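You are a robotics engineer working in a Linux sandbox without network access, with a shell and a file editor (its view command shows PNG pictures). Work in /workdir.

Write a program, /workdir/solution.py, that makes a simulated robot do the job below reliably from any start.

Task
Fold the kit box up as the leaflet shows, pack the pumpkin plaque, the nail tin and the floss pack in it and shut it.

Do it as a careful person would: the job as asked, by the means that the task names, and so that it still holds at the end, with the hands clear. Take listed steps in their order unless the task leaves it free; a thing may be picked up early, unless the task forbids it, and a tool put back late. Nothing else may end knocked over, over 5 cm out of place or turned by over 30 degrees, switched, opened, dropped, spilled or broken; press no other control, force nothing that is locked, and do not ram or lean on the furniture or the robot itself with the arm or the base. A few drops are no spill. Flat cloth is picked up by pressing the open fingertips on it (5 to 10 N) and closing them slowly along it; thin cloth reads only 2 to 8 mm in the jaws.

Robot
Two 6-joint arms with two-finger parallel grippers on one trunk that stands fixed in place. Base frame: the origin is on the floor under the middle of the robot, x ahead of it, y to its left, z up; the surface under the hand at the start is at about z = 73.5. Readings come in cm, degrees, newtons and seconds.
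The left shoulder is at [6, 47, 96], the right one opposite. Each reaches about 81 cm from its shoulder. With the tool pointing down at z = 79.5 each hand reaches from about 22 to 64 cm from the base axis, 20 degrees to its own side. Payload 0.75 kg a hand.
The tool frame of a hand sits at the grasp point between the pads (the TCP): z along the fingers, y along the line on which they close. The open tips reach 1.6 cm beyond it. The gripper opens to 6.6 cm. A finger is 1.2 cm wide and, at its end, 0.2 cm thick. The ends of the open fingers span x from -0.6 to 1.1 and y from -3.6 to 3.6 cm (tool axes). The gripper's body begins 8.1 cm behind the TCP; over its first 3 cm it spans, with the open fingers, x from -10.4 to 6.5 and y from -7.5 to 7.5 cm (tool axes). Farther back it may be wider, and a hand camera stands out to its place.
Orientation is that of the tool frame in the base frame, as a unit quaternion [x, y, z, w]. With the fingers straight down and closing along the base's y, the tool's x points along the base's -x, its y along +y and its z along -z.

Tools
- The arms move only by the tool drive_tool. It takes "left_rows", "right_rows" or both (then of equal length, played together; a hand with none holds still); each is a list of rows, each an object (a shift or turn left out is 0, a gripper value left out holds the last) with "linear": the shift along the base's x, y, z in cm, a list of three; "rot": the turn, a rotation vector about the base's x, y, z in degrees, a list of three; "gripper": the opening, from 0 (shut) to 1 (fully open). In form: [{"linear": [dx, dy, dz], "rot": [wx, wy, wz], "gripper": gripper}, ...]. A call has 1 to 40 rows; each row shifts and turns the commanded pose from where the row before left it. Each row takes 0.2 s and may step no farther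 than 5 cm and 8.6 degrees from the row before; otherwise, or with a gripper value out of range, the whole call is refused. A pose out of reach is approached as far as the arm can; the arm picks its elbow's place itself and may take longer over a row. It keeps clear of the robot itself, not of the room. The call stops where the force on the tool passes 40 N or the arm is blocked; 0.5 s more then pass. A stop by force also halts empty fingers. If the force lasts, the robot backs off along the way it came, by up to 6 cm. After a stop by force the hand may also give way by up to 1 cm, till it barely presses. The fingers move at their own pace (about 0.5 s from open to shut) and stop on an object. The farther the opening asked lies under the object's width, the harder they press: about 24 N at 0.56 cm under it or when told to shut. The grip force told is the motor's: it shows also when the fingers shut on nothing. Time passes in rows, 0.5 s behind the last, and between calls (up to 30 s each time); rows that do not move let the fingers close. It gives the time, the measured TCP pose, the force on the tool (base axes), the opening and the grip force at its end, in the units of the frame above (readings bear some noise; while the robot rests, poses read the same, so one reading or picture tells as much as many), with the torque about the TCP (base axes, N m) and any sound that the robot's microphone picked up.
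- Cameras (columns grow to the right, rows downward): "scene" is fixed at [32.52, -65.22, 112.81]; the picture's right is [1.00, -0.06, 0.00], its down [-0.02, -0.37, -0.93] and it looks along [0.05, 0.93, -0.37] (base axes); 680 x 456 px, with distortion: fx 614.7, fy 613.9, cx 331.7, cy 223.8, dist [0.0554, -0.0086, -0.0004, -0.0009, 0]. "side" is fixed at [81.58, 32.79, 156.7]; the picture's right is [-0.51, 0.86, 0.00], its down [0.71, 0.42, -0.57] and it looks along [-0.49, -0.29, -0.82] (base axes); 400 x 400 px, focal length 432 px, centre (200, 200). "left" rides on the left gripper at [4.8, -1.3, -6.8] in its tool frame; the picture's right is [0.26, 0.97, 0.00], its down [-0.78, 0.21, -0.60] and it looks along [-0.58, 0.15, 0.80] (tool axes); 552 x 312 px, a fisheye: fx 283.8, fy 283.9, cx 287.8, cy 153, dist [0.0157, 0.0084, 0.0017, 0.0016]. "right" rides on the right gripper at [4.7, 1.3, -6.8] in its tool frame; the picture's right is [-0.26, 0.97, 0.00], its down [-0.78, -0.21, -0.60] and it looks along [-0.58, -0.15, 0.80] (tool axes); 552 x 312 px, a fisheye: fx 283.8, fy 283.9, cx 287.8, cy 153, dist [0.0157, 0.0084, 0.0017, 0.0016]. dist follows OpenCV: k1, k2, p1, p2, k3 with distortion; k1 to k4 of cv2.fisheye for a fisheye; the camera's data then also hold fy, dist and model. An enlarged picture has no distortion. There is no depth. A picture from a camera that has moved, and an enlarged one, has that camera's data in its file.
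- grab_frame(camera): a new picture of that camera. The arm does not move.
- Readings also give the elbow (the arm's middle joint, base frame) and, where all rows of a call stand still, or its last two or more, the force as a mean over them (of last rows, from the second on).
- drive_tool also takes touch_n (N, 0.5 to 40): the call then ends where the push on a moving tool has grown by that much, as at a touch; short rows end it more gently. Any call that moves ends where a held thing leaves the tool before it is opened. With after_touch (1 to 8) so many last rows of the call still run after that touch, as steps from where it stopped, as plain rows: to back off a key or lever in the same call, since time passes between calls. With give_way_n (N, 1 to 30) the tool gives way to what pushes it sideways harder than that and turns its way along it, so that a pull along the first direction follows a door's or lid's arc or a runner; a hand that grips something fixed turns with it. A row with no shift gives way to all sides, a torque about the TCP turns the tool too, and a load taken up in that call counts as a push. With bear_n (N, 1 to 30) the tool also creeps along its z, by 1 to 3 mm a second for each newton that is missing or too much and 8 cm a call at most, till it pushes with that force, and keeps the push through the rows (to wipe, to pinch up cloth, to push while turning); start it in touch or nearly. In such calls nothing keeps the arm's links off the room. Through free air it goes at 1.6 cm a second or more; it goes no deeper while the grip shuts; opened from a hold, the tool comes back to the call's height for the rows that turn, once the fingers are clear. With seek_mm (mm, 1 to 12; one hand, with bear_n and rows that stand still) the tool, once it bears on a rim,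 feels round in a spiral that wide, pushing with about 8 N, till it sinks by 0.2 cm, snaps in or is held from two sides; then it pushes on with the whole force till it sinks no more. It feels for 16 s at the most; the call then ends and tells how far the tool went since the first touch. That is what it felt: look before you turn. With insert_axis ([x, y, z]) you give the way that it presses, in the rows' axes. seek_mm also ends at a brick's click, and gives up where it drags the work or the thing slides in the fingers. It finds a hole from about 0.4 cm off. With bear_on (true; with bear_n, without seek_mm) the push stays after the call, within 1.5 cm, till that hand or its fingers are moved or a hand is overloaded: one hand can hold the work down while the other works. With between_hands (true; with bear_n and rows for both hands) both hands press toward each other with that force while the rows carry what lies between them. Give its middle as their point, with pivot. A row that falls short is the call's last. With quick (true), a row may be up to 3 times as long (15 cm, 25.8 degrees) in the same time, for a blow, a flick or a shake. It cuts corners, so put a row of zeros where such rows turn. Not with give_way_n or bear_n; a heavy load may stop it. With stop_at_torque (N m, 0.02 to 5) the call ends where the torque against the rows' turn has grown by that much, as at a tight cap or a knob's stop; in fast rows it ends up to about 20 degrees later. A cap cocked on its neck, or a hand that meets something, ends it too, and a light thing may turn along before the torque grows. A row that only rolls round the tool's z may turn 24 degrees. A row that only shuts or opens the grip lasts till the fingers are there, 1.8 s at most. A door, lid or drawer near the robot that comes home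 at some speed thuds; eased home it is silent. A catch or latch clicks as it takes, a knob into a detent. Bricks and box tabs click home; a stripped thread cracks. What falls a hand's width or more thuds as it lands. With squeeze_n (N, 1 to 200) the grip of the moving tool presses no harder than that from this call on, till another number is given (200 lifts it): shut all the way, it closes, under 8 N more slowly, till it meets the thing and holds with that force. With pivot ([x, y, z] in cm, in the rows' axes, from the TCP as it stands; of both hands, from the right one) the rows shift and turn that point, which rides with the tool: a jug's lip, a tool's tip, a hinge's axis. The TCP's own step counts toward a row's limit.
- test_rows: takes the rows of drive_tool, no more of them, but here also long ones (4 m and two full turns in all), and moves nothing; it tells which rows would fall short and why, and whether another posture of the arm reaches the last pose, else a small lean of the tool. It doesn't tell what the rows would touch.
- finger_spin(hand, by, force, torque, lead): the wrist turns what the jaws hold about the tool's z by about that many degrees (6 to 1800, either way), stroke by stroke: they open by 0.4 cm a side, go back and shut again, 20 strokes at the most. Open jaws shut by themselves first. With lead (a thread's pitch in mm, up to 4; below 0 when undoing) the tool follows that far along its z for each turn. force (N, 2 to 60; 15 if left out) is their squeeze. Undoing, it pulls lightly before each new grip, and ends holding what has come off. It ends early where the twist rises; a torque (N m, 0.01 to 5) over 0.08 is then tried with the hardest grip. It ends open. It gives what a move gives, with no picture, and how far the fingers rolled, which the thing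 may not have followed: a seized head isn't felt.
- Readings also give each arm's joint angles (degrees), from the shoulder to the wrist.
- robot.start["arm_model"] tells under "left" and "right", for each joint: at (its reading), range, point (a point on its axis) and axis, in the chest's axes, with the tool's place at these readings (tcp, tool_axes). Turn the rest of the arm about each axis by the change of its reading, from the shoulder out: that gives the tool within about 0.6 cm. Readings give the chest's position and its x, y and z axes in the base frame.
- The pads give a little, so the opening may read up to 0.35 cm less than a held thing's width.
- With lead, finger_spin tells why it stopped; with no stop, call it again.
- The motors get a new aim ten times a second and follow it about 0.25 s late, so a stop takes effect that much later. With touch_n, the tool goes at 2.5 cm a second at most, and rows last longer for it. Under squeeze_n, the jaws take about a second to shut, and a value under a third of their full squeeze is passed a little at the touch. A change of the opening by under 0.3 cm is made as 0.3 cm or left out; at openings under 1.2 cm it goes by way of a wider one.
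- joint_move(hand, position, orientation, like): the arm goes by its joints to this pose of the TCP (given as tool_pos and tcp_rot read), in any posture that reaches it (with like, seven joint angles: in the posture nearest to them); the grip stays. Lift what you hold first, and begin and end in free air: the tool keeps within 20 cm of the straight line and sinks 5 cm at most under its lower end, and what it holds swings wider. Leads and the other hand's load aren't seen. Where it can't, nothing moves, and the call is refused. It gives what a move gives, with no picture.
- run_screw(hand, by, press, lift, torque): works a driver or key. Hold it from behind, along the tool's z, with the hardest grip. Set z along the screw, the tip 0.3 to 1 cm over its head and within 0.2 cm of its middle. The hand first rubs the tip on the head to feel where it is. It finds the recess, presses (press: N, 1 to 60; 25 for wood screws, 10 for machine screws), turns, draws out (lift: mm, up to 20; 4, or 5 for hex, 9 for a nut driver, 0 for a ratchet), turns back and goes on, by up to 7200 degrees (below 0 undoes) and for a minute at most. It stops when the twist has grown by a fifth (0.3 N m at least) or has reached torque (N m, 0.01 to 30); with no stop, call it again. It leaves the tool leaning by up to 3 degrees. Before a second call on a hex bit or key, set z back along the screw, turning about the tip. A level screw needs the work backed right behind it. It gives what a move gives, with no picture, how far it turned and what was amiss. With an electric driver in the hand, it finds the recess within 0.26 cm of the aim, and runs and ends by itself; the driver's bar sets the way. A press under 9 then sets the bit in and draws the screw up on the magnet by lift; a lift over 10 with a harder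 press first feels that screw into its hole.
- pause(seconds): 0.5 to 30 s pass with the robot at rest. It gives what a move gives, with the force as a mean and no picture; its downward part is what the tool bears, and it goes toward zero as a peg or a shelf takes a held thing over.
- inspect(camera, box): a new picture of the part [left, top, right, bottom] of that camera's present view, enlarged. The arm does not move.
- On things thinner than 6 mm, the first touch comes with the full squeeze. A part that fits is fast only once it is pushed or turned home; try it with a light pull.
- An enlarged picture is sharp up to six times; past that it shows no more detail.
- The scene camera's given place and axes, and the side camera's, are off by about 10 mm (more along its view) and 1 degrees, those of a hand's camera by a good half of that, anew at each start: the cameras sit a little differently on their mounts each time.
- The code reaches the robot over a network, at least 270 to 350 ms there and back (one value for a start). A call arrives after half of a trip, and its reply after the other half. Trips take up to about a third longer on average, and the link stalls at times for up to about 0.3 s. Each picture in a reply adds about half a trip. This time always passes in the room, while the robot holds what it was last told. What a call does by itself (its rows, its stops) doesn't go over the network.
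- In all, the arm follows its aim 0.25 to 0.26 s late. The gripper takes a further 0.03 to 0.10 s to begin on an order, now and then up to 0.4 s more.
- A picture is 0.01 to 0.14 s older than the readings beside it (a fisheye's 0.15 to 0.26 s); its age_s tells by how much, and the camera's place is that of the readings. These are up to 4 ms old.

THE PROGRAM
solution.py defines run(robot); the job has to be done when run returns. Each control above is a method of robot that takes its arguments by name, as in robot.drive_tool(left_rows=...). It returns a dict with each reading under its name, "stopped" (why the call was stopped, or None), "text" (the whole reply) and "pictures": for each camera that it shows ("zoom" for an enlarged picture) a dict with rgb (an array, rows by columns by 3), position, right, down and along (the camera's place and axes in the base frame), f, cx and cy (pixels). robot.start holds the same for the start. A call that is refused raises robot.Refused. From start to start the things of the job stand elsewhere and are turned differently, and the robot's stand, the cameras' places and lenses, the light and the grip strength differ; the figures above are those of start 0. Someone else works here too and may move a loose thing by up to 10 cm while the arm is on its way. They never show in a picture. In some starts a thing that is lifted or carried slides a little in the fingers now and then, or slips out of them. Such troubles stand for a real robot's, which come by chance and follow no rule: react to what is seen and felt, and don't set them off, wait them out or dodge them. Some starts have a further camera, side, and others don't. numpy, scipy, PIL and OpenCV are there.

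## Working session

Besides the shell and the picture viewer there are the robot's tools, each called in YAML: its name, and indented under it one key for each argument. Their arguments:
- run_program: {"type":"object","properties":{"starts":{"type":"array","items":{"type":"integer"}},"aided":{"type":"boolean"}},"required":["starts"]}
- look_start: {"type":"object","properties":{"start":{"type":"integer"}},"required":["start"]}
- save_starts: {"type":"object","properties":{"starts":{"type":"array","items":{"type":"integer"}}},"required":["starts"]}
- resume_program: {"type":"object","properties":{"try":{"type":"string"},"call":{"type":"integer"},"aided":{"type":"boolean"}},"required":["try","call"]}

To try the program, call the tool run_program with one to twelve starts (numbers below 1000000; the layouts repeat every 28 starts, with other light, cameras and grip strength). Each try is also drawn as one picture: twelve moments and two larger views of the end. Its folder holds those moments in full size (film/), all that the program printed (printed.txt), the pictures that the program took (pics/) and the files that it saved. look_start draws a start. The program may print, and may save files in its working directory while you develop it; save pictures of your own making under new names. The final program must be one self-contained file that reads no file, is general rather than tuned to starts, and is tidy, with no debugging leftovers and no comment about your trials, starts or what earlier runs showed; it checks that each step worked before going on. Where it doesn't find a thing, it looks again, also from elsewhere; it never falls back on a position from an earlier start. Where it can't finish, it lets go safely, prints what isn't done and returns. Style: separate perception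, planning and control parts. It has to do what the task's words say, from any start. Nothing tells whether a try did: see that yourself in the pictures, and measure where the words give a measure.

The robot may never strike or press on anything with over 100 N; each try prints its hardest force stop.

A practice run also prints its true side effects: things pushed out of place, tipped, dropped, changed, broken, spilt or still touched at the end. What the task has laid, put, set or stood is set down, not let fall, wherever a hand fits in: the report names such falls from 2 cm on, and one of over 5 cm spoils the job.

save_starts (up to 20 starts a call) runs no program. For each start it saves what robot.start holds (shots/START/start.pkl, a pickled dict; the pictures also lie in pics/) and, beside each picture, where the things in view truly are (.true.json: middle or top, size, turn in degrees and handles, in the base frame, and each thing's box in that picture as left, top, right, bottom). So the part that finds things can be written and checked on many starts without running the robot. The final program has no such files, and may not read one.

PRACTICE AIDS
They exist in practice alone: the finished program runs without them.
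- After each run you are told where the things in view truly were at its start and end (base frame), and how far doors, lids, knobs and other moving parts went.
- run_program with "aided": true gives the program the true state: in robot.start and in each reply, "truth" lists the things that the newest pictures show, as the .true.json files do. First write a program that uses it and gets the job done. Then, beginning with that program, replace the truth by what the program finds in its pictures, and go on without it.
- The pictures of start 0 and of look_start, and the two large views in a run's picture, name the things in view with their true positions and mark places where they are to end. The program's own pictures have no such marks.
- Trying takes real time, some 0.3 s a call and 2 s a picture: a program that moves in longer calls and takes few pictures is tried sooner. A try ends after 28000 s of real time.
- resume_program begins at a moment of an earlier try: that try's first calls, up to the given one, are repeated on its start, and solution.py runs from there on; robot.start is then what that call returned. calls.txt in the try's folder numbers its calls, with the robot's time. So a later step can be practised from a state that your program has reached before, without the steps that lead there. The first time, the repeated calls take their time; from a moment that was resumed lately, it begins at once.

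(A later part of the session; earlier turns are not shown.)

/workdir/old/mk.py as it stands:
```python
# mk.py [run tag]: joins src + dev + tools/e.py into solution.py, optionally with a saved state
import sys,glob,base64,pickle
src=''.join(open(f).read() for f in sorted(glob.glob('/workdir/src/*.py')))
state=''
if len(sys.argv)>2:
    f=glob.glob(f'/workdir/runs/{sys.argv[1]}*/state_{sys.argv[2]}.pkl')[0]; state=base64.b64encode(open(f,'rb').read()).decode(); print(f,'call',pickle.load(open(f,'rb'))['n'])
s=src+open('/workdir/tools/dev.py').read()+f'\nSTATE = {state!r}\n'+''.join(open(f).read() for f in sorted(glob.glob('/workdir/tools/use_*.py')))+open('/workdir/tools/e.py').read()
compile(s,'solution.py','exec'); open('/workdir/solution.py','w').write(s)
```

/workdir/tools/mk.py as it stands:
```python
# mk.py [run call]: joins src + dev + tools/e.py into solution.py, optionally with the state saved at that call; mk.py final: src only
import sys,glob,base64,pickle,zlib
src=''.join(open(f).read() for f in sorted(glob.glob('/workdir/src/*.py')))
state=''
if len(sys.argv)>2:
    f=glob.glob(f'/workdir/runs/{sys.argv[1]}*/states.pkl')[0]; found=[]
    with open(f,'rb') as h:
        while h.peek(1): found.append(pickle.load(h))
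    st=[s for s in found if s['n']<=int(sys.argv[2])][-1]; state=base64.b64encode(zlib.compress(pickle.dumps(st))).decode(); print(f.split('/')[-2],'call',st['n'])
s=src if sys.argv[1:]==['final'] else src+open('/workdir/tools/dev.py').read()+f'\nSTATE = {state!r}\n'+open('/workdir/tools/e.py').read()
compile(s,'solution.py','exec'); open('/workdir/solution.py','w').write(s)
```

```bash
    for side in SIGN: job.attempt(job.crew.park, side)
def experiment(job): job.work()
E
sed -i 's/^import pickle, base64/import sys, pickle, base64/' tools/dev.py
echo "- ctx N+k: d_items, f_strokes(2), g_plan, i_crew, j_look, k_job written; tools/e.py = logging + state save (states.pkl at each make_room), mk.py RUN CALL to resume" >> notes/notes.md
cat > /tmp/s.py <<'E'
class A: pass
for r in setups():
    arms={}
    for s in SIGN:
        a=A(); a.calibration=r['cals'][s]; arms[s]=a
    p=Planner(arms); p.items={i:q for i in ITEMS if (q:=i.find(r['all'],(40,0,ITEM_TOP),32)) is not None}
    known=[apply(r['box'],o) for o in panel_outlines(FLAT)]+[apply(q,f) for i,q in p.items.items() for f in i.faces]
    p.room=Room(np.sort([Room.heights_from(v,known) for v in r['all']],0)[1])
    box=r['box']; ang=dict(FLAT); out=[r['run'],fmt(place_of(box))]; t0=time.time()
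    def go(tag,needs,later=(),enough=.7):
        global box
        states=[ang]+[{**ang,**s} for s in later]; f=p.fitness(box,needs,states)
        if f>enough: return
        st,goal,b=p.sliding(box,states,needs,(0,0)); out.append(f'{tag} {f:.1f}>{b:.1f}@%d,%d,%d'%tuple(place_of(goal).round())+f"({p.margins('left',[st],np.eye(4))[0]:.0f})")
        if b>f+.5: box=goal
    def bend(h,seq):
        for a in seq[:-1]: ang[h]=a; go(short(h)+str(a),[('left',[folding_stroke(h,ang,f) for f in FLIPS])])
        ang[h]=seq[-1]
    for h in SIDES: bend(h,(0,20,32,55,75,85))
    bend('inner',(0,18,30))
    for h in EARS: bend(h,(0,23,36,73,94))
    for h in SIDES: bend(h,(72,86))
    go('front',[('left',[pushing_inner_wall(f) for f in FLIPS]),('right',[raising_front(ang,f) for f in FLIPS])],enough=1.2); ang.update(front=90,top=90,inner=90)
    for h in WINGS: bend(h,(0,20,32,55,75,97))
    bend('flap',(0,20,32,63))
    for i in p.items:
        go('pack',[('left',setting_down(i))]); h=p.haul(i,box); out.append(f"{i.name[:3]}:{h.side[0]}{h.margin:.1f}{'D' if room_inside(i,inv(box)@h.goal)>-2 else 'R'}")
    p.items={}
    go('lid',[('left',[lowering_lid(44,0,f) for f in FLIPS]),('right',[guiding_flap(63,f) for f in FLIPS]),('left',[lifting_lid(w,ang,f) for w in WINGS for f in FLIPS])],[{'back':a} for a in (12,25,45,90)],1)
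    print(*out,'%.0fs'%(time.time()-t0))
E
tools/py /tmp/s.py
```

```text
082_start13 [31.9 22.6 53.9] ls55 0.5>3.0@36,24,70(3) rs0 -1.5>2.7@34,18,80(3) lbe0 -1.4>2.1@38,22,80(4) lbe36 0.1>1.9@36,16,40(4) rfe0 0.2>4.9@32,22,50(3) rbe0 0.1>2.1@38,18,70(3) front -5.2>-1.8@28,18,20(3) lw0 -9.1>0.3@48,24,70(3) lw20 0.5>0.5@48,24,70(4) lw32 0.6>0.6@48,24,70(4) lw55 -0.2>0.4@48,22,70(4) lw75 0.4>1.1@48,20,60(1) rw0 -3.8>1.7@40,10,40(3) rw55 -0.1>1.1@42,12,40(4) fl0 -1.6>-0.5@44,12,30(3) fl20 -0.1>-0.1@44,12,30(3) fl32 0.0>0.0@44,12,30(3) pum:l0.9R nai:l0.5D flo:l-1.6R lid -3.9>-2.6@34,6,20(5) 30s
083_start0 [44.4 12.7 -6.8] ls55 0.4>3.4@40,16,-10(5) rs32 0.5>2.5@42,14,0(6) in0 -3.7>4.8@38,18,-20(6) rbe73 -0.9>3.4@46,14,10(5) rs72 0.5>4.5@42,16,-10(5) front -0.2>1.5@44,18,-10(6) rw0 -3.3>3.0@48,8,30(2) pum:r0.6R pack 0.6>6.3@42,14,0(2) nai:r-2.1R flo:r1.5R 15s
083_start10 [32.5 25.7 10.0] ls0 -3.0>4.3@38,26,50(3) in0 -1.3>5.0@44,28,-10(4) rfe73 0.5>3.5@46,26,10(5) rbe73 0.4>3.3@40,24,40(5) front -8.0>1.3@30,26,0(2) lw0 -5.5>3.5@36,26,-40(2) rw0 -0.2>2.3@40,34,-30(3) pum:r1.3R flo:l2.5D lid -3.7>3.1@40,18,0(4) 12s
083_start11 [27.1 13.2 -18.5] ls0 -6.1>3.5@32,12,70(2) ls55 0.5>3.6@38,14,10(4) rs0 -2.5>3.7@34,14,40(4) in0 -4.0>3.3@32,14,-10(6) lfe0 -0.4>4.5@36,16,0(6) front -1.6>2.3@38,20,0(4) lw0 -0.3>3.0@36,34,-30(3) rw75 0.6>2.6@42,6,30(2) fl0 0.6>3.4@44,4,10(1) pum:r1.9R nai:r1.4R pack -3.7>5.9@36,12,10(2) flo:r1.8R 17s
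083_start19 [39.2 7.0 36.0] ls0 0.5>3.1@36,10,50(5) in0 -3.7>3.5@36,16,-10(4) rbe73 -0.4>4.2@38,8,10(5) front -0.0>2.4@40,10,0(5) rw0 -1.0>3.1@42,4,30(3) fl0 0.6>3.4@44,2,10(1) pum:r2.2R pack -0.4>5.7@38,8,-10(1) nai:r1.5R flo:r0.7R lid 0.3>2.8@40,14,0(4) 15s
083_start6 [34.4 17.1 38.3] in0 -1.9>2.4@34,16,0(5) lfe0 0.6>3.8@34,18,10(5) rbe36 0.7>3.3@36,16,60(5) front -3.5>1.4@34,18,10(5) lw0 -3.7>2.8@36,2,-20(4) rw0 -0.2>3.0@38,4,30(4) fl0 -0.5>2.8@32,6,-10(4) pum:l-0.6R nai:r1.1R flo:r1.6R lid -6.4>1.2@34,14,10(6) 16s
```

```bash
cd /workdir && python3 tools/mk.py
```

```text
(no output)
```

run_program:
  starts: [16,2,19]
  aided: true

```text
start 16: the program ran to its end; ended at 2862 s after 1138 calls; force stops 1, the hardest at 40 N; side effects: none; picture: runs/084_start16/film.png
truly, at the start (base frame, cm): kit box middle [35.7, 11.0, 73.6], turned 5.0 degrees; pumpkin plaque middle [47.9, -13.1, 74.3], turned -20.0 degrees; kit box inside top [35.7, 11.2, 73.8], turned 5.0 degrees; nail tin middle [25.0, -16.9, 74.3], turned -88.0 degrees; floss pack middle [33.8, -16.2, 74.3], turned 161.0 degrees; kit box left side middle [25.4, 10.2, 73.6], turned to -0.0 degrees (shut 90.0, open 0.0); kit box front wall middle [36.5, 0.7, 73.6], turned to -0.0 degrees (shut 90.0, open 0.0); kit box back wall middle [34.8, 21.3, 73.6], turned to -0.0 degrees (shut 90.0, open 0.0); string pin middle [30.8, -23.6, 75.9], turned -90.0 degrees; kit box right side middle [46.0, 11.9, 73.6], turned to -0.0 degrees (shut 90.0, open 0.0); string pin middle [26.8, -23.6, 75.9], turned -90.0 degrees; kit box left front ear middle [26.3, -0.1, 73.6], turned to -0.0 degrees (shut 90.0, open 0.0); string pin middle [34.8, -23.6, 75.9], turned -90.0 degrees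; kit box wall top middle [36.8, -2.2, 73.6], turned to -0.0 degrees (shut 90.0, open 0.0); kit box left back ear middle [24.6, 20.4, 73.6], turned to 0.0 degrees (shut 90.0, open 0.0); string pin middle [38.8, -23.6, 75.9], turned -90.0 degrees
truly, at the end (base frame, cm): kit box middle [43.1, -4.5, 73.6], turned 13.0 degrees; pumpkin plaque middle [48.2, -14.2, 74.3], turned -27.0 degrees; kit box inside top [43.1, -4.4, 73.8], turned 13.0 degrees; nail tin middle [25.0, -16.9, 74.3], turned -88.0 degrees; floss pack middle [33.8, -16.2, 74.3], turned 161.0 degrees; string pin middle [26.8, -28.4, 75.9], turned -90.0 degrees; string pin middle [30.8, -28.4, 75.9], turned -90.0 degrees; string-art panel middle [36.8, -44.0, 74.9], turned -90.0 degrees; string pin middle [34.8, -28.4, 75.9], turned -90.0 degrees; string pin middle [38.8, -28.4, 75.9], turned -90.0 degrees; string pin middle [26.8, -23.6, 75.9], turned -90.0 degrees; string pin middle [30.8, -23.6, 75.9], turned -90.0 degrees; string pin middle [34.8, -23.6, 75.9], turned -90.0 degrees; string pin middle [42.8, -28.4, 75.9], turned -90.0 degrees; pin holder middle [34.8, -26.0, 74.5], turned -90.0 degrees; string pin middle [38.8, -23.6, 75.9], turned -90.0 degrees
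truly, parts that move: kit box left side turns from 90 (shut) to 0 (open) degrees: -0 at the start, -0 to 144.4 on the way, 89.4 at the end; kit box front wall turns from 90 (shut) to 0 (open) degrees: -0 at the start, -0.3 to 92.5 on the way, 89.5 at the end; kit box back wall turns from 90 (shut) to 0 (open) degrees: -0 at the start, -0.1 to 0.2 on the way, 0.2 at the end; kit box right side turns from 90 (shut) to 0 (open) degrees: -0 at the start, -0 to 145.5 on the way, 89.2 at the end; kit box left front ear turns from 90 (shut) to 0 (open) degrees: -0 at the start, -16.3 to 169.1 on the way, 89.6 at the end; kit box wall top turns from 90 (shut) to 0 (open) degrees: -0 at the start, -0 to 91.3 on the way, 90.8 at the end; kit box left back ear turns from 90 (shut) to 0 (open) degrees: 0 at the start, -16.4 to 164.1 on the way, 85.6 at the end; kit box lid turns from 90 (shut) to 0 (open) degrees: 0 at the start, -0.2 to 0.1 on the way, -0.2 at the end

start 2: the program ran to its end; ended at 2399 s after 950 calls; force stops 2, the hardest at 42 N; side effects: none; picture: runs/084_start2/film.png
truly, at the start (base frame, cm): kit box middle [27.4, 20.8, 73.6], turned -24.0 degrees; pumpkin plaque middle [52.1, -2.0, 74.3], turned 14.0 degrees; kit box inside top [27.5, 20.9, 73.8], turned -24.0 degrees; nail tin middle [28.7, -1.3, 74.3], turned 21.0 degrees; floss pack middle [42.6, 1.7, 74.3], turned -144.0 degrees; leaflet middle [62.6, 27.8, 86.8], turned -88.0 degrees; kit box right lid wing middle [44.1, 35.8, 73.6], turned to 0.0 degrees (shut 90.0, open 0.0); kit box right back ear middle [40.9, 26.0, 73.6], turned to 0.0 degrees (shut 90.0, open 0.0); kit box lid middle [35.5, 39.2, 73.6], turned to 0.0 degrees (shut 90.0, open 0.0);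 kit box lid flap middle [39.3, 47.7, 73.6], turned to 0.0 degrees (shut 90.0, open 0.0); kit box back wall middle [31.5, 30.2, 73.6], turned to -0.0 degrees (shut 90.0, open 0.0); string pin middle [26.8, -13.6, 75.9], turned -90.0 degrees; string pin middle [30.8, -13.6, 75.9], turned -90.0 degrees; string pin middle [34.8, -13.6, 75.9], turned -90.0 degrees; string pin middle [38.8, -13.6, 75.9], turned -90.0 degrees; string pin middle [26.8, -18.4, 75.9], turned -90.0 degrees
truly, at the end (base frame, cm): kit box middle [37.0, 19.3, 73.7], turned 26.0 degrees; pumpkin plaque middle [52.1, -2.0, 74.3], turned 14.0 degrees; kit box inside top [37.0, 19.4, 73.8], turned 26.0 degrees; nail tin middle [26.9, -3.3, 74.3], turned 23.0 degrees; floss pack middle [43.5, -0.6, 74.3], turned -148.0 degrees; kit box lid flap middle [24.2, 45.8, 73.7], turned to 0.0 degrees (shut 90.0, open 0.0); kit box lid middle [28.3, 37.4, 73.6], turned to 0.0 degrees (shut 90.0, open 0.0); stem cutout middle [30.5, -51.4, 74.1], turned -20.0 degrees; kit box right lid wing middle [36.4, 41.7, 73.7], turned to 0.1 degrees (shut 90.0, open 0.0); string-art panel middle [36.8, -34.0, 74.9], turned -90.0 degrees; kit box left lid wing middle [19.8, 33.7, 73.7], turned to 0.1 degrees (shut 90.0, open 0.0); kit box left back ear middle [28.8, 24.2, 76.7], turned to 75.5 degrees (shut 90.0, open 0.0); kit box right back ear middle [38.3, 28.0, 76.5], turned to 90.4 degrees (shut 90.0, open 0.0); kit box back wall middle [32.5, 28.6, 73.6], turned to -0.0 degrees (shut 90.0, open 0.0); leaf cutout middle [40.8, -52.0, 74.1], turned 70.0 degrees; string pin middle [26.8, -18.4, 75.9], turned -90.0 degrees
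truly, parts that move: kit box right lid wing turns from 90 (shut) to 0 (open) degrees: 0 at the start, 0 to 0.2 on the way, 0.1 at the end; kit box right back ear turns from 90 (shut) to 0 (open) degrees: 0 at the start, -24.2 to 167.9 on the way, 90.4 at the end; kit box lid turns from 90 (shut) to 0 (open) degrees: 0 at the start, -0.2 to 0.1 on the way, 0 at the end; kit box lid flap turns from 90 (shut) to 0 (open) degrees: 0 at the start, 0 to 0 on the way, 0 at the end; kit box back wall turns from 90 (shut) to 0 (open) degrees: -0 at the start, -0.1 to 0.2 on the way, -0 at the end; kit box right side turns from 90 (shut) to 0 (open) degrees: -0 at the start, -0 to 147.4 on the way, 85.3 at the end; kit box left lid wing turns from 90 (shut) to 0 (open) degrees: 0 at the start, 0 to 0.2 on the way, 0.1 at the end; kit box right front ear turns from 90 (shut) to 0 (open) degrees: -0 at the start, -24 to 164.9 on the way, 89.7 at the end

start 19: the program ran to its end; ended at 1989 s after 789 calls; force stops 1, the hardest at 40 N; side effects: none; picture: runs/084_start19/film.png
truly, at the start (base frame, cm): kit box middle [39.7, 6.6, 73.6], turned 36.0 degrees; pumpkin plaque middle [42.1, -19.5, 74.3], turned 133.0 degrees; kit box inside top [39.6, 6.7, 73.8], turned 36.0 degrees; nail tin middle [32.7, -18.6, 74.3], turned -26.0 degrees; floss pack middle [57.7, -16.7, 74.3], turned 20.0 degrees; kit box left side middle [31.3, 0.5, 73.6], turned to -0.0 degrees (shut 90.0, open 0.0); kit box back wall middle [33.6, 14.9, 73.6], turned to -0.0 degrees (shut 90.0, open 0.0); kit box left back ear middle [25.3, 8.9, 73.6], turned to 0.0 degrees (shut 90.0, open 0.0); kit box front wall middle [45.7, -1.8, 73.6], turned to -0.0 degrees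 (shut 90.0, open 0.0); string pin middle [38.8, -28.6, 75.9], turned -90.0 degrees; string pin middle [42.8, -28.6, 75.9], turned -90.0 degrees; kit box right side middle [48.0, 12.6, 73.6], turned to -0.0 degrees (shut 90.0, open 0.0); kit box left front ear middle [37.3, -7.8, 73.6], turned to -0.0 degrees (shut 90.0, open 0.0); string pin middle [34.8, -28.6, 75.9], turned -90.0 degrees; string pin middle [38.8, -33.4, 75.9], turned -90.0 degrees; string pin middle [42.8, -33.4, 75.9], turned -90.0 degrees
truly, at the end (base frame, cm): kit box middle [41.4, 8.3, 73.7], turned 5.0 degrees; pumpkin plaque middle [42.1, -19.5, 74.3], turned 133.0 degrees; kit box inside top [41.4, 8.5, 73.8], turned 5.0 degrees; nail tin middle [32.7, -18.6, 74.3], turned -26.0 degrees; floss pack middle [57.7, -16.7, 74.3], turned 20.0 degrees; string pin middle [26.8, -33.4, 75.9], turned -90.0 degrees; string pin middle [30.8, -33.4, 75.9], turned -90.0 degrees; string pin middle [34.8, -33.4, 75.9], turned -90.0 degrees; string pin middle [26.8, -28.6, 75.9], turned -90.0 degrees; string pin middle [30.8, -28.6, 75.9], turned -90.0 degrees; string pin middle [38.8, -33.4, 75.9], turned -90.0 degrees; string pin middle [34.8, -28.6, 75.9], turned -90.0 degrees; string-art panel middle [36.8, -49.0, 74.9], turned -90.0 degrees; kit box lid flap middle [38.9, 37.7, 73.7], turned to 0.4 degrees (shut 90.0, open 0.0); pin holder middle [34.8, -31.0, 74.5], turned -90.0 degrees; string pin middle [42.8, -33.4, 75.9], turned -90.0 degrees
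truly, parts that move: kit box left side turns from 90 (shut) to 0 (open) degrees: -0 at the start, -0 to 142.9 on the way, 82.4 at the end; kit box back wall turns from 90 (shut) to 0 (open) degrees: -0 at the start, -0.1 to 1.3 on the way, -0 at the end; kit box left back ear turns from 90 (shut) to 0 (open) degrees: 0 at the start, -12.6 to 162.9 on the way, 76.3 at the end; kit box front wall turns from 90 (shut) to 0 (open) degrees: -0 at the start, -0.2 to 91.1 on the way, 51 at the end; kit box right side turns from 90 (shut) to 0 (open) degrees: -0 at the start, -0 to 146.4 on the way, 86 at the end; kit box left front ear turns from 90 (shut) to 0 (open) degrees: -0 at the start, -12.5 to 167.2 on the way, 94 at the end; kit box right back ear turns from 90 (shut) to 0 (open) degrees: 0 at the start, -21.2 to 165.2 on the way, 74.4 at the end; kit box wall top turns from 90 (shut) to 0 (open) degrees: -0 at the start, -0.1 to 69.8 on the way, 39.6 at the end
```

```bash
cd /workdir && W=150 tools/lg 3 | awk '/^== 084_start16/{p=1} /^== 084_start19/{p=0} p'
```

```text
== 084_start16
42 SETUP [35.7 11.4 4.6] [0.0 0.1 0.4] [0.1 0.1 0.4] [0.1 0.2 -1.6] 88s
42 place [38.0 10.0 10.0] -0.4 -> 1.9
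51 slide2 m3.4 [36 11 5] e [0.1 -0.1 0.7] 1.00/334/99
72 scoop3 m1.7 ls=19/19 e [0.0 -0.3 0.6] 0.99/364/69
83 hoist3 m2.6 ls=32/32 e [-0.1 -0.0 -0.3] 0.95/349/70
93 press20 m2.5 ls=61/61 e [-0.0 -0.1 -0.1] 0.93/321/77
93 place [36.0 10.0 0.0] 0.5 -> 2.5
101 slide3 m1.9 [39 9 10] e [0.1 -0.1 0.2] 0.94/346/99
111 press21 m3.0 ls=72/74 e [-0.0 -0.1 -0.2] 0.93/256/51
121 press20 m1.5 ls=81/82 e [0.1 -0.1 -0.1] 0.96/297/48
121 place [32.0 10.0 -10.0] -4.7 -> 3.0
129 slide4 m2.4 [39 9 7] e [0.0 -0.1 0.1] 0.95/276/99
150 scoop3 m2.0 rs=21/21 e [0.0 -0.2 0.2] 0.97/277/30
150 place [32.0 10.0 -10.0] 0.5 -> 3.1
158 slide2 m6.8 [32 10 -1] e [0.0 -0.1 -0.3] 0.98/278/99
158 place [32.0 10.0 -10.0] 0.5 -> 3.1
166 slide2 m6.8 [32 10 -2] e [0.1 -0.1 0.3] 0.99/282/99
166 place [32.0 10.0 -10.0] 0.5 -> 3.1
174 slide2 m6.7 [32 10 -2] e [0.1 -0.1 0.4] 0.96/285/99
185 hoist3 m2.7 rs=34/33 e [0.1 -0.1 -0.1] 0.98/309/48
185 place [32.0 8.0 -10.0] 0.0 -> 2.8
193 slide2 m6.6 [32 10 -2] e [0.1 -0.1 0.4] 0.94/274/99
203 press20 m3.6 rs=60/61 e [0.1 -0.2 0.5] 0.92/281/73
203 place [32.0 8.0 -10.0] 0.5 -> 2.8
211 slide2 m6.3 [31 9 -5] e [0.1 -0.2 -0.3] 0.88/287/99
221 press21 m3.7 rs=78/79 e [0.1 -0.2 -0.3] 0.92/270/85
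221 place [32.0 8.0 -10.0] 0.5 -> 2.8
229 slide2 m6.7 [31 8 -6] e [0.1 -0.2 -0.1] 0.90/250/99
239 press20 m3.5 rs=83/84 e [0.1 -0.1 -0.0] 0.94/286/62 OFF rbe2/-5
239 place [30.0 12.0 -10.0] -1.0 -> 2.0
247 slide3 m5.3 [32 8 -5] e [-0.0 -0.2 0.3] 0.88/245/99 OFF rbe1/-5
267 scoop3 m2.3 in=1/0 e [0.3 0.2 0.3] 0.65/285/8
267 place [30.0 12.0 -10.0] 0.5 -> 2.0
275 slide2 m5.3 [31 12 -6] e [-0.0 -0.2 0.4] 0.85/275/99
275 place [30.0 12.0 -10.0] 0.0 -> 2.0
283 slide2 m5.0 [30 12 -7] e [0.1 -0.2 0.4] 0.95/319/99
283 place [30.0 12.0 -10.0] 0.5 -> 2.0
291 slide2 m5.3 [30 12 -7] e [0.1 -0.2 0.7] 0.94/312/99 OFF rbe1/-5
311 scoop3 m2.3 in=9/8 e [0.2 0.1 0.5] 0.61/262/11
324 hoist3 m2.5 in=20/20 e [0.1 -0.3 -0.0] 0.63/259/4 0.80/562/21
324 place [30.0 12.0 -10.0] 0.5 -> 2.0
332 slide2 m5.3 [30 13 -8] e [0.0 -0.2 0.0] 0.89/289/99 OFF rbe1/-5
343 hoist3 m2.6 in=28/31 e [0.2 -0.3 0.7] 0.93/336/37
343 place [36.0 10.0 0.0] -2.2 -> 3.2
351 slide4 m5.0 [30 13 -10] e [-0.0 -0.1 -0.3] 0.89/291/99
360 press13 m3.2 ls=81/82 lfe=24/22 e [0.1 -0.1 0.2] 0.91/272/22
371 press14 m4.4 ls=81/82 lfe=42/42 e [0.1 -0.1 -0.3] 0.90/319/5 0.87/530/20
371 place [36.0 10.0 0.0] 0.5 -> 3.2
379 slide2 m5.0 [36 11 -5] e [0.1 -0.2 0.4] 0.91/271/99 OFF rbe1/-5
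389 press18 m3.3 ls=70/71 lfe=76/76 e [0.1 -0.1 0.4] 0.91/339/11 OFF rbe1/-5
399 press20 m3.8 ls=70/71 lfe=84/85 e [0.1 -0.1 0.4] 0.91/261/16
409 press20 m4.3 ls=68/69 lfe=94/95 e [0.1 -0.0 0.2] 0.90/290/16
409 place [36.0 8.0 0.0] 0.5 -> 3.5
417 slide2 m5.4 [35 10 -7] e [0.1 -0.2 0.0] 0.90/293/99 OFF rbe1/-5
426 press12 m4.1 ls=81/82 lbe=20/19 e [-0.1 0.0 0.1] 0.88/267/14
436 press14 m5.3 ls=81/82 lbe=38/36 e [0.1 -0.1 0.1] 0.93/340/10
446 press19 m5.8 ls=67/68 lbe=77/75 e [0.1 -0.0 0.3] 0.93/341/10
456 press20 m6.1 ls=71/72 lbe=80/78 e [0.0 -0.0 -0.0] 0.89/255/8
466 press20 m6.1 ls=68/69 lbe=92/90 e [0.3 -0.1 -0.0] 0.89/266/9
466 place [32.0 10.0 -10.0] -3.7 -> 2.7
474 slide3 m5.5 [35 6 1] e [0.1 -0.1 -0.3] 0.93/278/99
483 press14 m2.0 rs=83/84 rfe=26/27 e [0.1 -0.2 0.2] 0.89/361/16
483 place [32.0 8.0 -10.0] 0.5 -> 3.0
491 slide2 m6.8 [32 9 -0] e [0.1 -0.2 0.0] 0.87/232/99
491 place [32.0 8.0 -10.0] 0.3 -> 3.0
499 slide2 m6.8 [32 8 -1] e [0.1 -0.2 0.3] 0.84/237/99
499 place [32.0 8.0 -10.0] 0.5 -> 3.0
507 slide2 m6.8 [32 8 -2] e [0.2 -0.2 -0.3] 0.85/239/99
516 press14 m2.8 rs=83/84 rfe=41/42 e [0.2 -0.2 -0.1] 0.88/284/19
526 press18 m3.1 rs=69/70 rfe=76/77 e [0.1 -0.2 0.7] 0.96/298/9
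536 press20 m4.5 rs=68/69 rfe=90/91 e [0.1 -0.2 0.3] 0.87/314/10
547 press12 m4.7 rs=82/85 rbe=21/19 e [0.0 -0.0 0.6] 0.88/290/2 0.85/549/6
556 press14 m5.0 rs=83/85 rbe=34/35 e [0.1 -0.2 0.3] 0.88/259/18
556 place [36.0 8.0 0.0] 0.0 -> 3.3
564 slide4 m5.4 [31 7 -3] e [0.1 -0.2 0.1] 0.89/330/99
574 press19 m3.2 rs=68/69 rbe=77/76 e [0.0 -0.1 -0.1] 0.85/268/7 OFF lbe90/72
584 press20 m3.4 rs=70/71 rbe=82/81 e [0.1 -0.2 -0.2] 0.88/254/7 OFF lbe90/72
596 press20 m2.6 rs=69/70 rbe=93/93 e [0.1 -0.1 0.6] 0.91/271/0 0.87/541/11 OFF lbe90/72
604 press5 m4.6 ls=81/82 e [0.1 -0.1 -0.2] 0.79/230/29 OFF lbe87/72
612 press5 m6.1 ls=81/82 e [0.1 -0.1 -0.0] 0.83/293/23 OFF lbe85/72
612 place [32.0 8.0 -10.0] -0.4 -> 3.5
620 slide4 m3.4 [38 7 1] e [0.2 -0.1 0.3] 0.86/269/99 OFF lbe85/72
628 press5 m5.0 rs=83/85 e [0.2 0.0 0.3] 0.82/278/52 OFF lbe83/73
628 place [34.0 14.0 0.0] -5.2 -> 1.9
636 slide4 m6.1 [32 8 -5] e [0.0 -0.2 0.2] 0.89/341/99 OFF lbe80/73
639 right e [-0.0 0.1 0.2] 0.88/301/99 OFF lbe79/73
642 left e [0.0 -0.1 0.3] 0.86/331/99 OFF lbe80/73
655 STOP stopped in row 2 (left hand): the force on the tool passed its limit at 40 N (the readings are from after the 
655 WITHDRAW Trouble('a move fell short: stopped in row 2 (left hand): the force on the tool passed its limit at 40 N (the readings are from after the
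664 left fr=50/52 in=48/47 ls=81/82 rs=83/85 e [0.1 0.0 -0.1] 0.82/307/7 OFF lbe82/73
674 press20 m5.6 ls=78/79 lbe=74/71 e [0.1 -0.0 0.1] 0.86/328/8
684 press20 m5.4 ls=71/72 lbe=96/94 e [0.2 -0.0 0.7] 0.86/327/8
692 press5 m2.6 ls=81/82 e [0.1 -0.1 -0.2] 0.87/266/47
700 press5 m3.6 ls=81/82 e [0.1 -0.1 -0.1] 0.88/368/48
700 place [34.0 14.0 0.0] 0.8 -> 1.9
708 slide3 m5.4 [35 11 -1] e [0.1 -0.2 -0.2] 0.78/338/99
711 right e [-0.0 0.1 -0.3] 0.80/305/99
714 left e [0.0 -0.1 -0.2] 0.81/245/99
730 SOUND click, click
738 left fr=86/90 e [0.1 0.1 0.3] 0.72/251/83 OFF lbe96/86 rbe90/74
738 place [30.0 0.0 -20.0] -2.4 -> 2.3
746 slide7 m4.3 [33 12 3] e [0.3 -0.0 0.2] 0.66/285/99 OFF lbe93/86 rbe90/74
746 place [30.0 0.0 -20.0] -1.6 -> 2.3
754 slide2 m4.3 [30 1 -9] e [0.3 -0.0 0.3] 0.78/326/99 OFF rbe89/74
754 place [30.0 0.0 -20.0] -1.1 -> 2.3
762 slide2 m4.3 [30 0 -10] e [0.3 -0.1 0.8] 0.79/343/99 OFF rbe89/74
766 WITHDRAW Trouble("a move fell short: row 1 (row 1: the arm would meet the robot's body; short by 0.4 cm and 0.0 degrees)")
771 scoop3 m-0.2 lw=2/0 e [0.3 -0.2 -0.0] 0.84/243/25 OFF rbe89/74
771 place [30.0 0.0 -20.0] -0.3 -> 2.4
779 slide2 m4.2 [31 -0 -10] e [0.3 -0.1 0.5] 0.79/348/99 OFF rbe89/74
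779 place [30.0 0.0 -20.0] -0.3 -> 2.4
787 slide2 m4.3 [30 -0 -11] e [0.3 -0.1 -0.0] 0.78/347/99 OFF rbe89/74 rfe96/90
787 place [30.0 0.0 -20.0] -0.1 -> 2.4
795 slide2 m4.3 [30 -0 -12] e [0.3 -0.0 0.7] 0.79/359/99 OFF rbe89/74
816 STOP stopped in row 3 (left hand): the held thing left the tool; the commanded pose is now the measured one
819 scoop3 m0.2 lw=26/26 e [0.3 -0.2 0.9] 0.83/231/33 OFF rbe91/74
830 hoist3 m1.8 lw=45/47 e [0.3 -0.1 0.6] 0.79/238/29 OFF rbe91/74
840 press17 m3.0 lw=64/66 e [0.1 0.0 0.3] 0.71/321/32 OFF rbe91/74
850 press22 m2.0 lw=88/90 e [0.2 -0.0 0.4] 0.74/279/8 OFF rbe90/74
860 press18 m3.3 lw=97/96 e [0.2 -0.0 0.4] 0.77/297/18 OFF rbe89/74
860 place [40.0 0.0 30.0] -2.5 -> 3.9
870 slide5 m1.3 [32 -1 -13] e [0.3 -0.0 0.8] 0.18/59/99 0.72/634/99 OFF rbe90/74 rfe99/90
870 place [40.0 0.0 30.0] -4.9 -> 3.9
880 slide4 m1.2 [39 -0 0] e [0.2 0.1 0.0] 0.19/65/99 0.71/642/99 OFF rbe91/74 rfe103/90
880 place [40.0 0.0 30.0] -5.0 -> 3.9
890 slide4 m1.1 [40 0 3] e [0.2 0.1 0.5] 0.21/72/99 0.70/632/99 OFF rbe91/74 rfe106/90
908 STOP stopped in row 1 (left hand): the held thing left the tool; the commanded pose is now the measured one
911 scoop3 m-4.5 rw=25/26 e [0.2 0.1 0.0] 0.88/163/18 OFF rbe90/74
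911 place [40.0 0.0 30.0] -2.7 -> 3.9
921 slide3 m1.2 [40 -0 6] e [0.2 0.0 0.3] 0.30/105/99 0.67/603/99 OFF rbe91/74 rfe107/90
921 place [40.0 0.0 30.0] -2.7 -> 3.9
931 slide3 m1.3 [40 0 7] e [0.2 0.1 0.8] 0.32/109/99 0.67/602/99 OFF rbe90/74 rfe108/90
931 place [40.0 0.0 30.0] -1.5 -> 3.9
941 slide3 m1.3 [40 -0 7] e [0.3 0.1 0.9] 0.59/204/99 0.68/614/99 OFF to97/91 rbe90/74 rfe108/90
952 hoist3 m-1.5 rw=37/39 e [0.2 -0.1 0.3] 0.93/214/40 OFF to97/91 rbe91/74 rfe108/90
952 place [40.0 0.0 30.0] -0.6 -> 3.8
960 slide3 m1.3 [39 -0 9] e [0.2 0.1 0.3] 0.61/206/99 OFF rbe90/74 rfe107/90
960 place [40.0 0.0 30.0] -1.0 -> 3.8
968 slide3 m1.3 [40 0 12] e [0.2 0.0 0.5] 0.66/220/99 OFF rbe90/74 rfe106/90
968 place [40.0 0.0 30.0] -1.0 -> 3.8
976 slide3 m1.3 [40 0 12] e [0.2 0.0 0.2] 0.76/376/99 OFF to97/91 rbe89/74 rfe108/90
986 press19 m-1.0 rw=64/65 e [0.0 0.1 0.5] 0.76/261/36 OFF rbe88/74
996 press22 m1.4 rw=85/87 e [0.2 -0.2 0.4] 0.77/231/25 OFF rbe88/74
1006 press19 m2.5 rw=93/95 e [0.1 -0.2 0.3] 0.74/213/18 OFF rbe89/74
1026 scoop3 m2.4 fl=32/27 e [0.2 -0.1 0.8] 0.93/260/27 OFF rbe89/74
1033 STOP stopped in row 6 (left hand): the held thing left the tool; the commanded pose is now the measured one
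1037 press20 m3.2 fl=52/53 e [0.0 0.1 -0.2] 0.81/269/10 OFF rbe88/75
1037 place [40.0 0.0 10.0] 0.6 -> 3.4
1040 WITHDRAW Trouble('a move fell short: row 1 (row 1: joint 2 at its end (1 is at the shoulder); short by 0.6 cm and 1.0 degrees)')
1047 slide2 m-3.7 [40 -4 12] e [0.2 0.0 -0.1] 0.74/238/99 OFF rbe88/75 rfe107/90
1047 place [40.0 0.0 10.0] 0.3 -> 3.4
1049 WITHDRAW Trouble('a move fell short: row 4 (row 4: joint 2 at its end (1 is at the shoulder); short by 1.9 cm and 0.0 degrees)')
1054 slide2 m-3.7 [40 -4 13] e [0.2 -0.0 -0.0] 0.72/199/99 OFF rbe88/75 rfe107/90
1054 place [40.0 0.0 10.0] 0.4 -> 3.4
1057 WITHDRAW Trouble('a move fell short: row 4 (row 4: joint 2 at its end (1 is at the shoulder); short by 2.3 cm and 1.0 degrees)')
1062 slide2 m-3.7 [40 -4 13] e [0.1 -0.0 -0.2] 0.75/229/99 OFF rbe88/75 rfe107/90
1072 press18 m4.0 fl=72/74 e [0.1 0.1 -0.3] 0.82/277/11 OFF rbe85/75
1072 place [36.0 4.0 0.0] 0.4 -> 6.0
1074 WITHDRAW Trouble('a move fell short: row 4 (row 4: joint 2 at its end (1 is at the shoulder); short by 1.9 cm and 0.0 degrees)')
1081 slide3 m-3.7 [40 -4 12] e [0.2 -0.1 -0.1] 0.23/70/99 0.79/608/99
1081 place [36.0 4.0 0.0] 0.2 -> 6.0
1083 WITHDRAW Trouble('a move fell short: row 4 (row 4: joint 2 at its end (1 is at the shoulder); short by 1.9 cm and 0.0 degrees)')
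1092 slide3 m-3.7 [40 -4 13] e [0.2 -0.1 -0.2] 0.24/70/99 0.80/616/99
1092 place [36.0 4.0 0.0] 0.2 -> 6.0
1094 WITHDRAW Trouble('a move fell short: row 4 (row 4: joint 2 at its end (1 is at the shoulder); short by 1.0 cm and 0.0 degrees)')
1101 slide3 m-3.7 [40 -4 12] e [0.2 -0.1 -0.1] 0.26/75/99 0.78/598/99 OFF to97/91
1101 haul pumpkin plaque right -0.8 w 5.3 lean 0.0 [47.8 -12.6 -20.0] -> [39.1 -0.7 102.5]
1104 right e [0.1 0.2 -0.1] 0.72/303/99 OFF to97/91 rfe107/90 in82/88
1106 find pumpkin plaque [0.1 0.0 12.4] 0.5
1108 STOP stopped in row 2 (right hand): the force on the tool changed by as much as was asked; the commanded pose now l
1108 WITHDRAW Trouble("a move fell short: stopped in row 2 (right hand): the force on the tool changed by as much as was asked; the commanded pose now
1114 find pumpkin plaque [5.9 29.7 87.4] 0.9
1116 find pumpkin plaque [6.7 22.8 -18.6] 0.9
1116 haul pumpkin plaque left -5.7 w 5.7 lean 28.0 [55.0 8.9 134.0] -> [26.0 -8.0 0.0]
1118 WITHDRAW Trouble('a move fell short: row 5 (row 5: joint 2 at its end (1 is at the shoulder); short by 1.1 cm and 0.0 degrees)')
1121 haul pumpkin plaque left -5.7 w 5.7 lean 28.0 [55.0 8.9 134.0] -> [26.0 -8.0 0.0]
1123 find pumpkin plaque [6.9 21.2 -4.6] 0.7
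1123 haul pumpkin plaque left -5.1 w 5.3 lean 40.0 [55.1 7.4 148.0] -> [26.0 30.0 90.0]
1125 find pumpkin plaque [7.1 22.4 -46.6] 0.6
1125 haul pumpkin plaque left -4.8 w 5.7 lean 40.0 [55.3 8.6 106.0] -> [26.0 30.0 -30.0]
1127 find pumpkin plaque [7.0 21.5 -8.6] 0.7
1127 haul pumpkin plaque left -5.6 w 5.3 lean 40.0 [55.2 7.6 144.0] -> [26.0 30.0 90.0]
1127 route left [0.4 1.0 1.7 2.6 2.6 2.6 2.6 2.6 1.6 0.2 -1.3 -4.9]
1129 find pumpkin plaque [7.5 21.9 -53.6] 0.6
1129 haul pumpkin plaque left -4.8 w 5.7 lean 40.0 [55.8 8.0 99.0] -> [26.0 30.0 -30.0]
1131 find pumpkin plaque [7.3 21.3 -6.6] 0.7
1131 haul pumpkin plaque left -5.6 w 5.3 lean 40.0 [55.5 7.5 146.0] -> [26.0 30.0 90.0]
1133 find pumpkin plaque [7.7 22.0 -55.6] 0.6
1133 FAIL Trouble('the pumpkin plaque does not get into the box') [('experiment', 1953), ('work', 1836), ('pack', 1794)]
1133 WITHDRAW Trouble('the pumpkin plaque does not get into the box')
```

```bash
cd /workdir && for s in 2 19; do echo == $s; grep -v "place\|slide" runs/084_start$s/log.txt | sed -E 's/ e \[[^]]*\]//; s/ [01]\.[0-9]+\/[0-9]+\/[-0-9]+//g; s/ m[1-9]\.[0-9]//; s/press/p/; s/stopped in //; s/the force on the tool //' | cut -c1-100 | grep -v WITHDRAW | tr '\n' ';' ; echo; done; sed -n '645,656p' runs/084_start16/calls.txt | cut -c1-160; ls -la --time-style=full-iso runs/084_start*/log.txt runs/084_start*/states.pkl | cut -c30-; du -sh runs/084_start16
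```

```text
== 2
42 SETUP [27.8 21.1 -23.8] [0.1 -0.1 -1.2] [-0.0 -0.1 -1.2] [-0.1 -0.0 -1.2] 92s;78 scoop3 m0.0 ls=2/0;89 scoop3 m0.0 ls=2/0;108 scoop3 m-0.0 ls=-1/0;128 scoop3 m0.2 ls=21/22;147 hoist3 m0.1 ls=30/32;164 STOP row 2 (left hand): the held thing left the tool; the commanded pose is now the measured one;167 hoist3 m0.5 ls=44/46;185 p18 ls=65/67;192 STOP row 4 (left hand): the held thing left the tool; the commanded pose is now the measured one;196 p21 ls=84/82 OFF lbe3/-4;222 STOP row 3 (left hand): passed its limit at 42 N (the readings are from after the ;227 scoop3 m0.0 rs=17/17 OFF lbe2/-4;235 STOP row 12 (left hand): the held thing left the tool; the commanded pose is now the measured on;239 hoist3 m-0.1 rs=29/30 OFF lbe3/-4;256 STOP row 5 (left hand): the held thing left the tool; the commanded pose is now the measured one;259 hoist3 m0.5 rs=41/42 OFF lbe2/-4;269 p18 m-0.3 rs=61/63 OFF lbe3/-4;279 p21 m-0.1 rs=76/79 OFF lbe3/-4;289 p19 m-0.8 rs=82/85 OFF rbe-0/-9 rfe-3/-9 lbe3/-4;307 STOP row 6 (left hand): the held thing left the tool; the commanded pose is now the measured one;314 scoop3 in=19/21 OFF rbe0/-9;353 hoist3 in=30/32;378 p14 ls=81/82 lfe=26/25;395 p14 ls=81/82 lfe=42/41;398 STOP row 3 (left hand): passed its limit at 40 N (the readings are from after the ;421 p18 ls=71/72 lfe=77/77;431 p20 ls=66/68 lfe=90/92;442 p12 ls=81/83 lbe=20/18;451 p14 ls=81/83 lbe=37/37;461 p19 ls=69/70 lbe=77/75;473 p20 ls=68/69 lbe=93/91;482 p14 rs=84/85 rfe=22/23;491 p14 rs=84/85 rfe=40/41;501 p18 rs=70/71 rfe=76/77;511 p20 rs=69/70 rfe=90/91;520 p12 rs=83/86 rbe=21/18;529 p14 rs=84/86 rbe=38/39;539 p19 rs=69/70 rbe=78/77;580 p20 rs=70/72 rbe=82/82;616 p20 rs=69/70 rbe=105/94;648 p5 ls=81/83 OFF rbe104/94;656 p5 ls=81/83 OFF rbe102/94;664 p5 rs=83/84 OFF rbe100/94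;672 p5 rs=84/86;699 right;702 left;717 left fr=0/0 in=8/31 ls=80/82 rs=84/86 OFF to17/0 lbe87/77;751 p5 ls=82/83 OFF to17/0 in8/31 lbe86/77;778 right OFF to19/0 in10/30;781 left OFF to19/0;796 left fr=-0/0 in=8/30 ls=81/82 rs=84/85 OFF to18/0;806 p20 ls=69/70 lbe=94/95 OFF to18/0 in9/30;814 p5 ls=81/83 OFF to18/0 in9/30;822 p5 ls=81/83 OFF to18/0 in9/30;849 right OFF to18/0 in9/30;852 left OFF to19/0 lbe100/94;870 left fr=-1/0 in=11/30 ls=81/82 rs=84/85 OFF to17/0 lbe90/78;902 p5 ls=81/83 OFF to17/0 lbe87/78;929 right OFF to17/0 in12/30;932 left OFF to17/0;946 left fr=1/0 in=8/30 ls=81/82 rs=84/85 OFF to17/0;946 FAIL Trouble('the front wall does not lock') [('experiment', 1953), ('work', 1832), ('fold_tray';
== 19
42 SETUP [39.2 7.0 36.0] [0.2 0.1 -1.0] [0.1 0.1 1.0] [0.1 0.2 3.0] 87s;72 scoop3 ls=20/20;83 hoist3 ls=31/31;88 STOP row 8 (left hand): the held thing left the tool; the commanded pose is now the measured one;94 p20 ls=60/60;112 p22 ls=75/76;122 p19 ls=81/82;140 STOP row 4 (left hand): passed its limit at 40 N (the readings are from after the ;145 scoop3 rs=15/15;164 hoist3 rs=28/28;175 hoist3 rs=37/37;185 p19 rs=59/61;195 p21 rs=75/76;221 p20 rs=79/82;231 p20 rs=83/85;281 scoop3 in=19/23;318 hoist3 in=33/36;327 p13 ls=81/82 lfe=27/25;336 p14 ls=80/81 lfe=43/43;348 p18 ls=67/70 lfe=77/77;358 p20 ls=70/71 lfe=82/84;368 p20 ls=67/68 lfe=93/94;379 p12 ls=81/82 lbe=22/22;388 p14 ls=81/82 lbe=39/38;398 p19 ls=69/70 lbe=78/76;408 p20 ls=66/68 lbe=92/90;425 p14 rs=84/86 rfe=18/24 OFF lfe87/93;434 p14 rs=84/86 rfe=40/42 OFF lfe85/93;444 p18 rs=74/75 rfe=75/76;454 p20 rs=72/73 rfe=90/91;463 p13 rs=84/86 rbe=23/22;472 p14 rs=84/86 rbe=39/39;490 p19 rs=71/72 rbe=79/78;500 p20 rs=72/72 rbe=80/79 OFF lbe101/83;508 p5 ls=81/82 OFF lbe101/83;516 p5 ls=81/82 OFF lbe102/83;532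 p5 rs=86/86 OFF lbe95/83;535 right OFF lbe95/83;538 left OFF lbe92/83;566 left fr=53/52 in=84/65 ls=82/82 rs=84/86 OFF lfe94/85 rbe85/42 to20/40 rfe98/88;576 p20 ls=70/71 lbe=93/93 OFF lfe99/85 rbe85/42 to20/39 rfe98/88 in84/64;590 p20 rs=81/82 rbe=65/42 OFF lfe101/85 rfe101/88 in84/64;600 p20 rs=75/77 rbe=43/41 OFF lfe101/85 to21/39 rfe100/88 in81/64;610 p18 rs=69/70 rbe=76/74 OFF lbe93/82 lfe103/85 to20/39 rfe103/88 in81/64;620 p20 rs=70/71 rbe=82/79 OFF lbe92/82 lfe104/85 to20/39 rfe104/89 in81/64;630 p20 rs=70/71 rbe=93/91 OFF lfe106/85 to20/39 rfe106/89 in81/64;638 p5 ls=81/82 OFF lfe106/85 to20/39 rfe105/89 in82/64;646 p5 ls=81/82 OFF lfe106/87 to20/39 rfe104/89 in82/64;654 p5 rs=84/85 OFF lfe105/87 to21/39 rfe103/89 in84/64;673 right OFF lfe102/87 to21/39 rfe101/89 in82/64;676 left OFF lfe101/87 to21/39 rfe99/89 in82/64;680 route right [0.9 0.5 0.5 0.5 0.5 0.5 1.0 2.0 3.5 2.7 -2.1 2.1];690 left fr=48/48 in=85/64 ls=80/81 rs=84/85 OFF lfe100/87 to19/39 rfe101/89;702 p20 ls=71/71 lbe=98/95 OFF lfe99/87 to19/39 rfe100/89 in84/64;710 p5 ls=81/82 OFF lfe100/87 to19/39 rfe100/89 in83/64;718 p5 ls=81/82 OFF lfe99/88 to20/39 rfe100/89 in83/64;721 right OFF lfe99/88 to20/39 rfe100/89 in84/64;724 left OFF lfe101/88 to19/39 rfe100/89 in82/64;728 route right [0.9 0.5 0.5 0.5 0.5 0.5 1.1 2.2 3.0 3.3 -1.4 2.8];738 left fr=48/48 in=85/64 ls=80/82 rs=83/85 OFF lbe90/76 lfe99/88 to19/39 rfe101/89;746 p5 ls=81/82 OFF lbe87/76 lfe97/88 to18/39 rfe98/89 in84/64;757 right OFF lfe97/88 to19/39 rfe98/89 in85/64;760 left OFF lfe99/88 to19/39 rfe98/89 in83/64;785 left fr=51/51 in=89/65 ls=81/82 rs=85/86 OFF to17/40 rfe98/91;785 FAIL Trouble('the front wall does not lock') [('experiment', 1953), ('work', 1832), ('fold_tray';
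645 1623.8 s drive_tool
646 1625.0 s drive_tool
647 1632.1 s drive_tool
648 1633.8 s drive_tool
649 1642.7 s drive_tool
650 1646.9 s drive_tool
651 1649.8 s drive_tool
652 1651.9 s drive_tool
653 1653.3 s drive_tool
654 1655.0 s drive_tool
655 1656.2 s drive_tool
656 1657.9 s drive_tool
453 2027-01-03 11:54:52.010867112 +0000 runs/084_start16/log.txt
572 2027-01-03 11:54:46.993645373 +0000 runs/084_start16/states.pkl
359 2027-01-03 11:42:51.779533171 +0000 runs/084_start19/log.txt
310 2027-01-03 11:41:27.453616151 +0000 runs/084_start19/states.pkl
117 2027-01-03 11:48:29.843528031 +0000 runs/084_start2/log.txt
312 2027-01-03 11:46:54.633628109 +0000 runs/084_start2/states.pkl
112M	runs/084_start16
```

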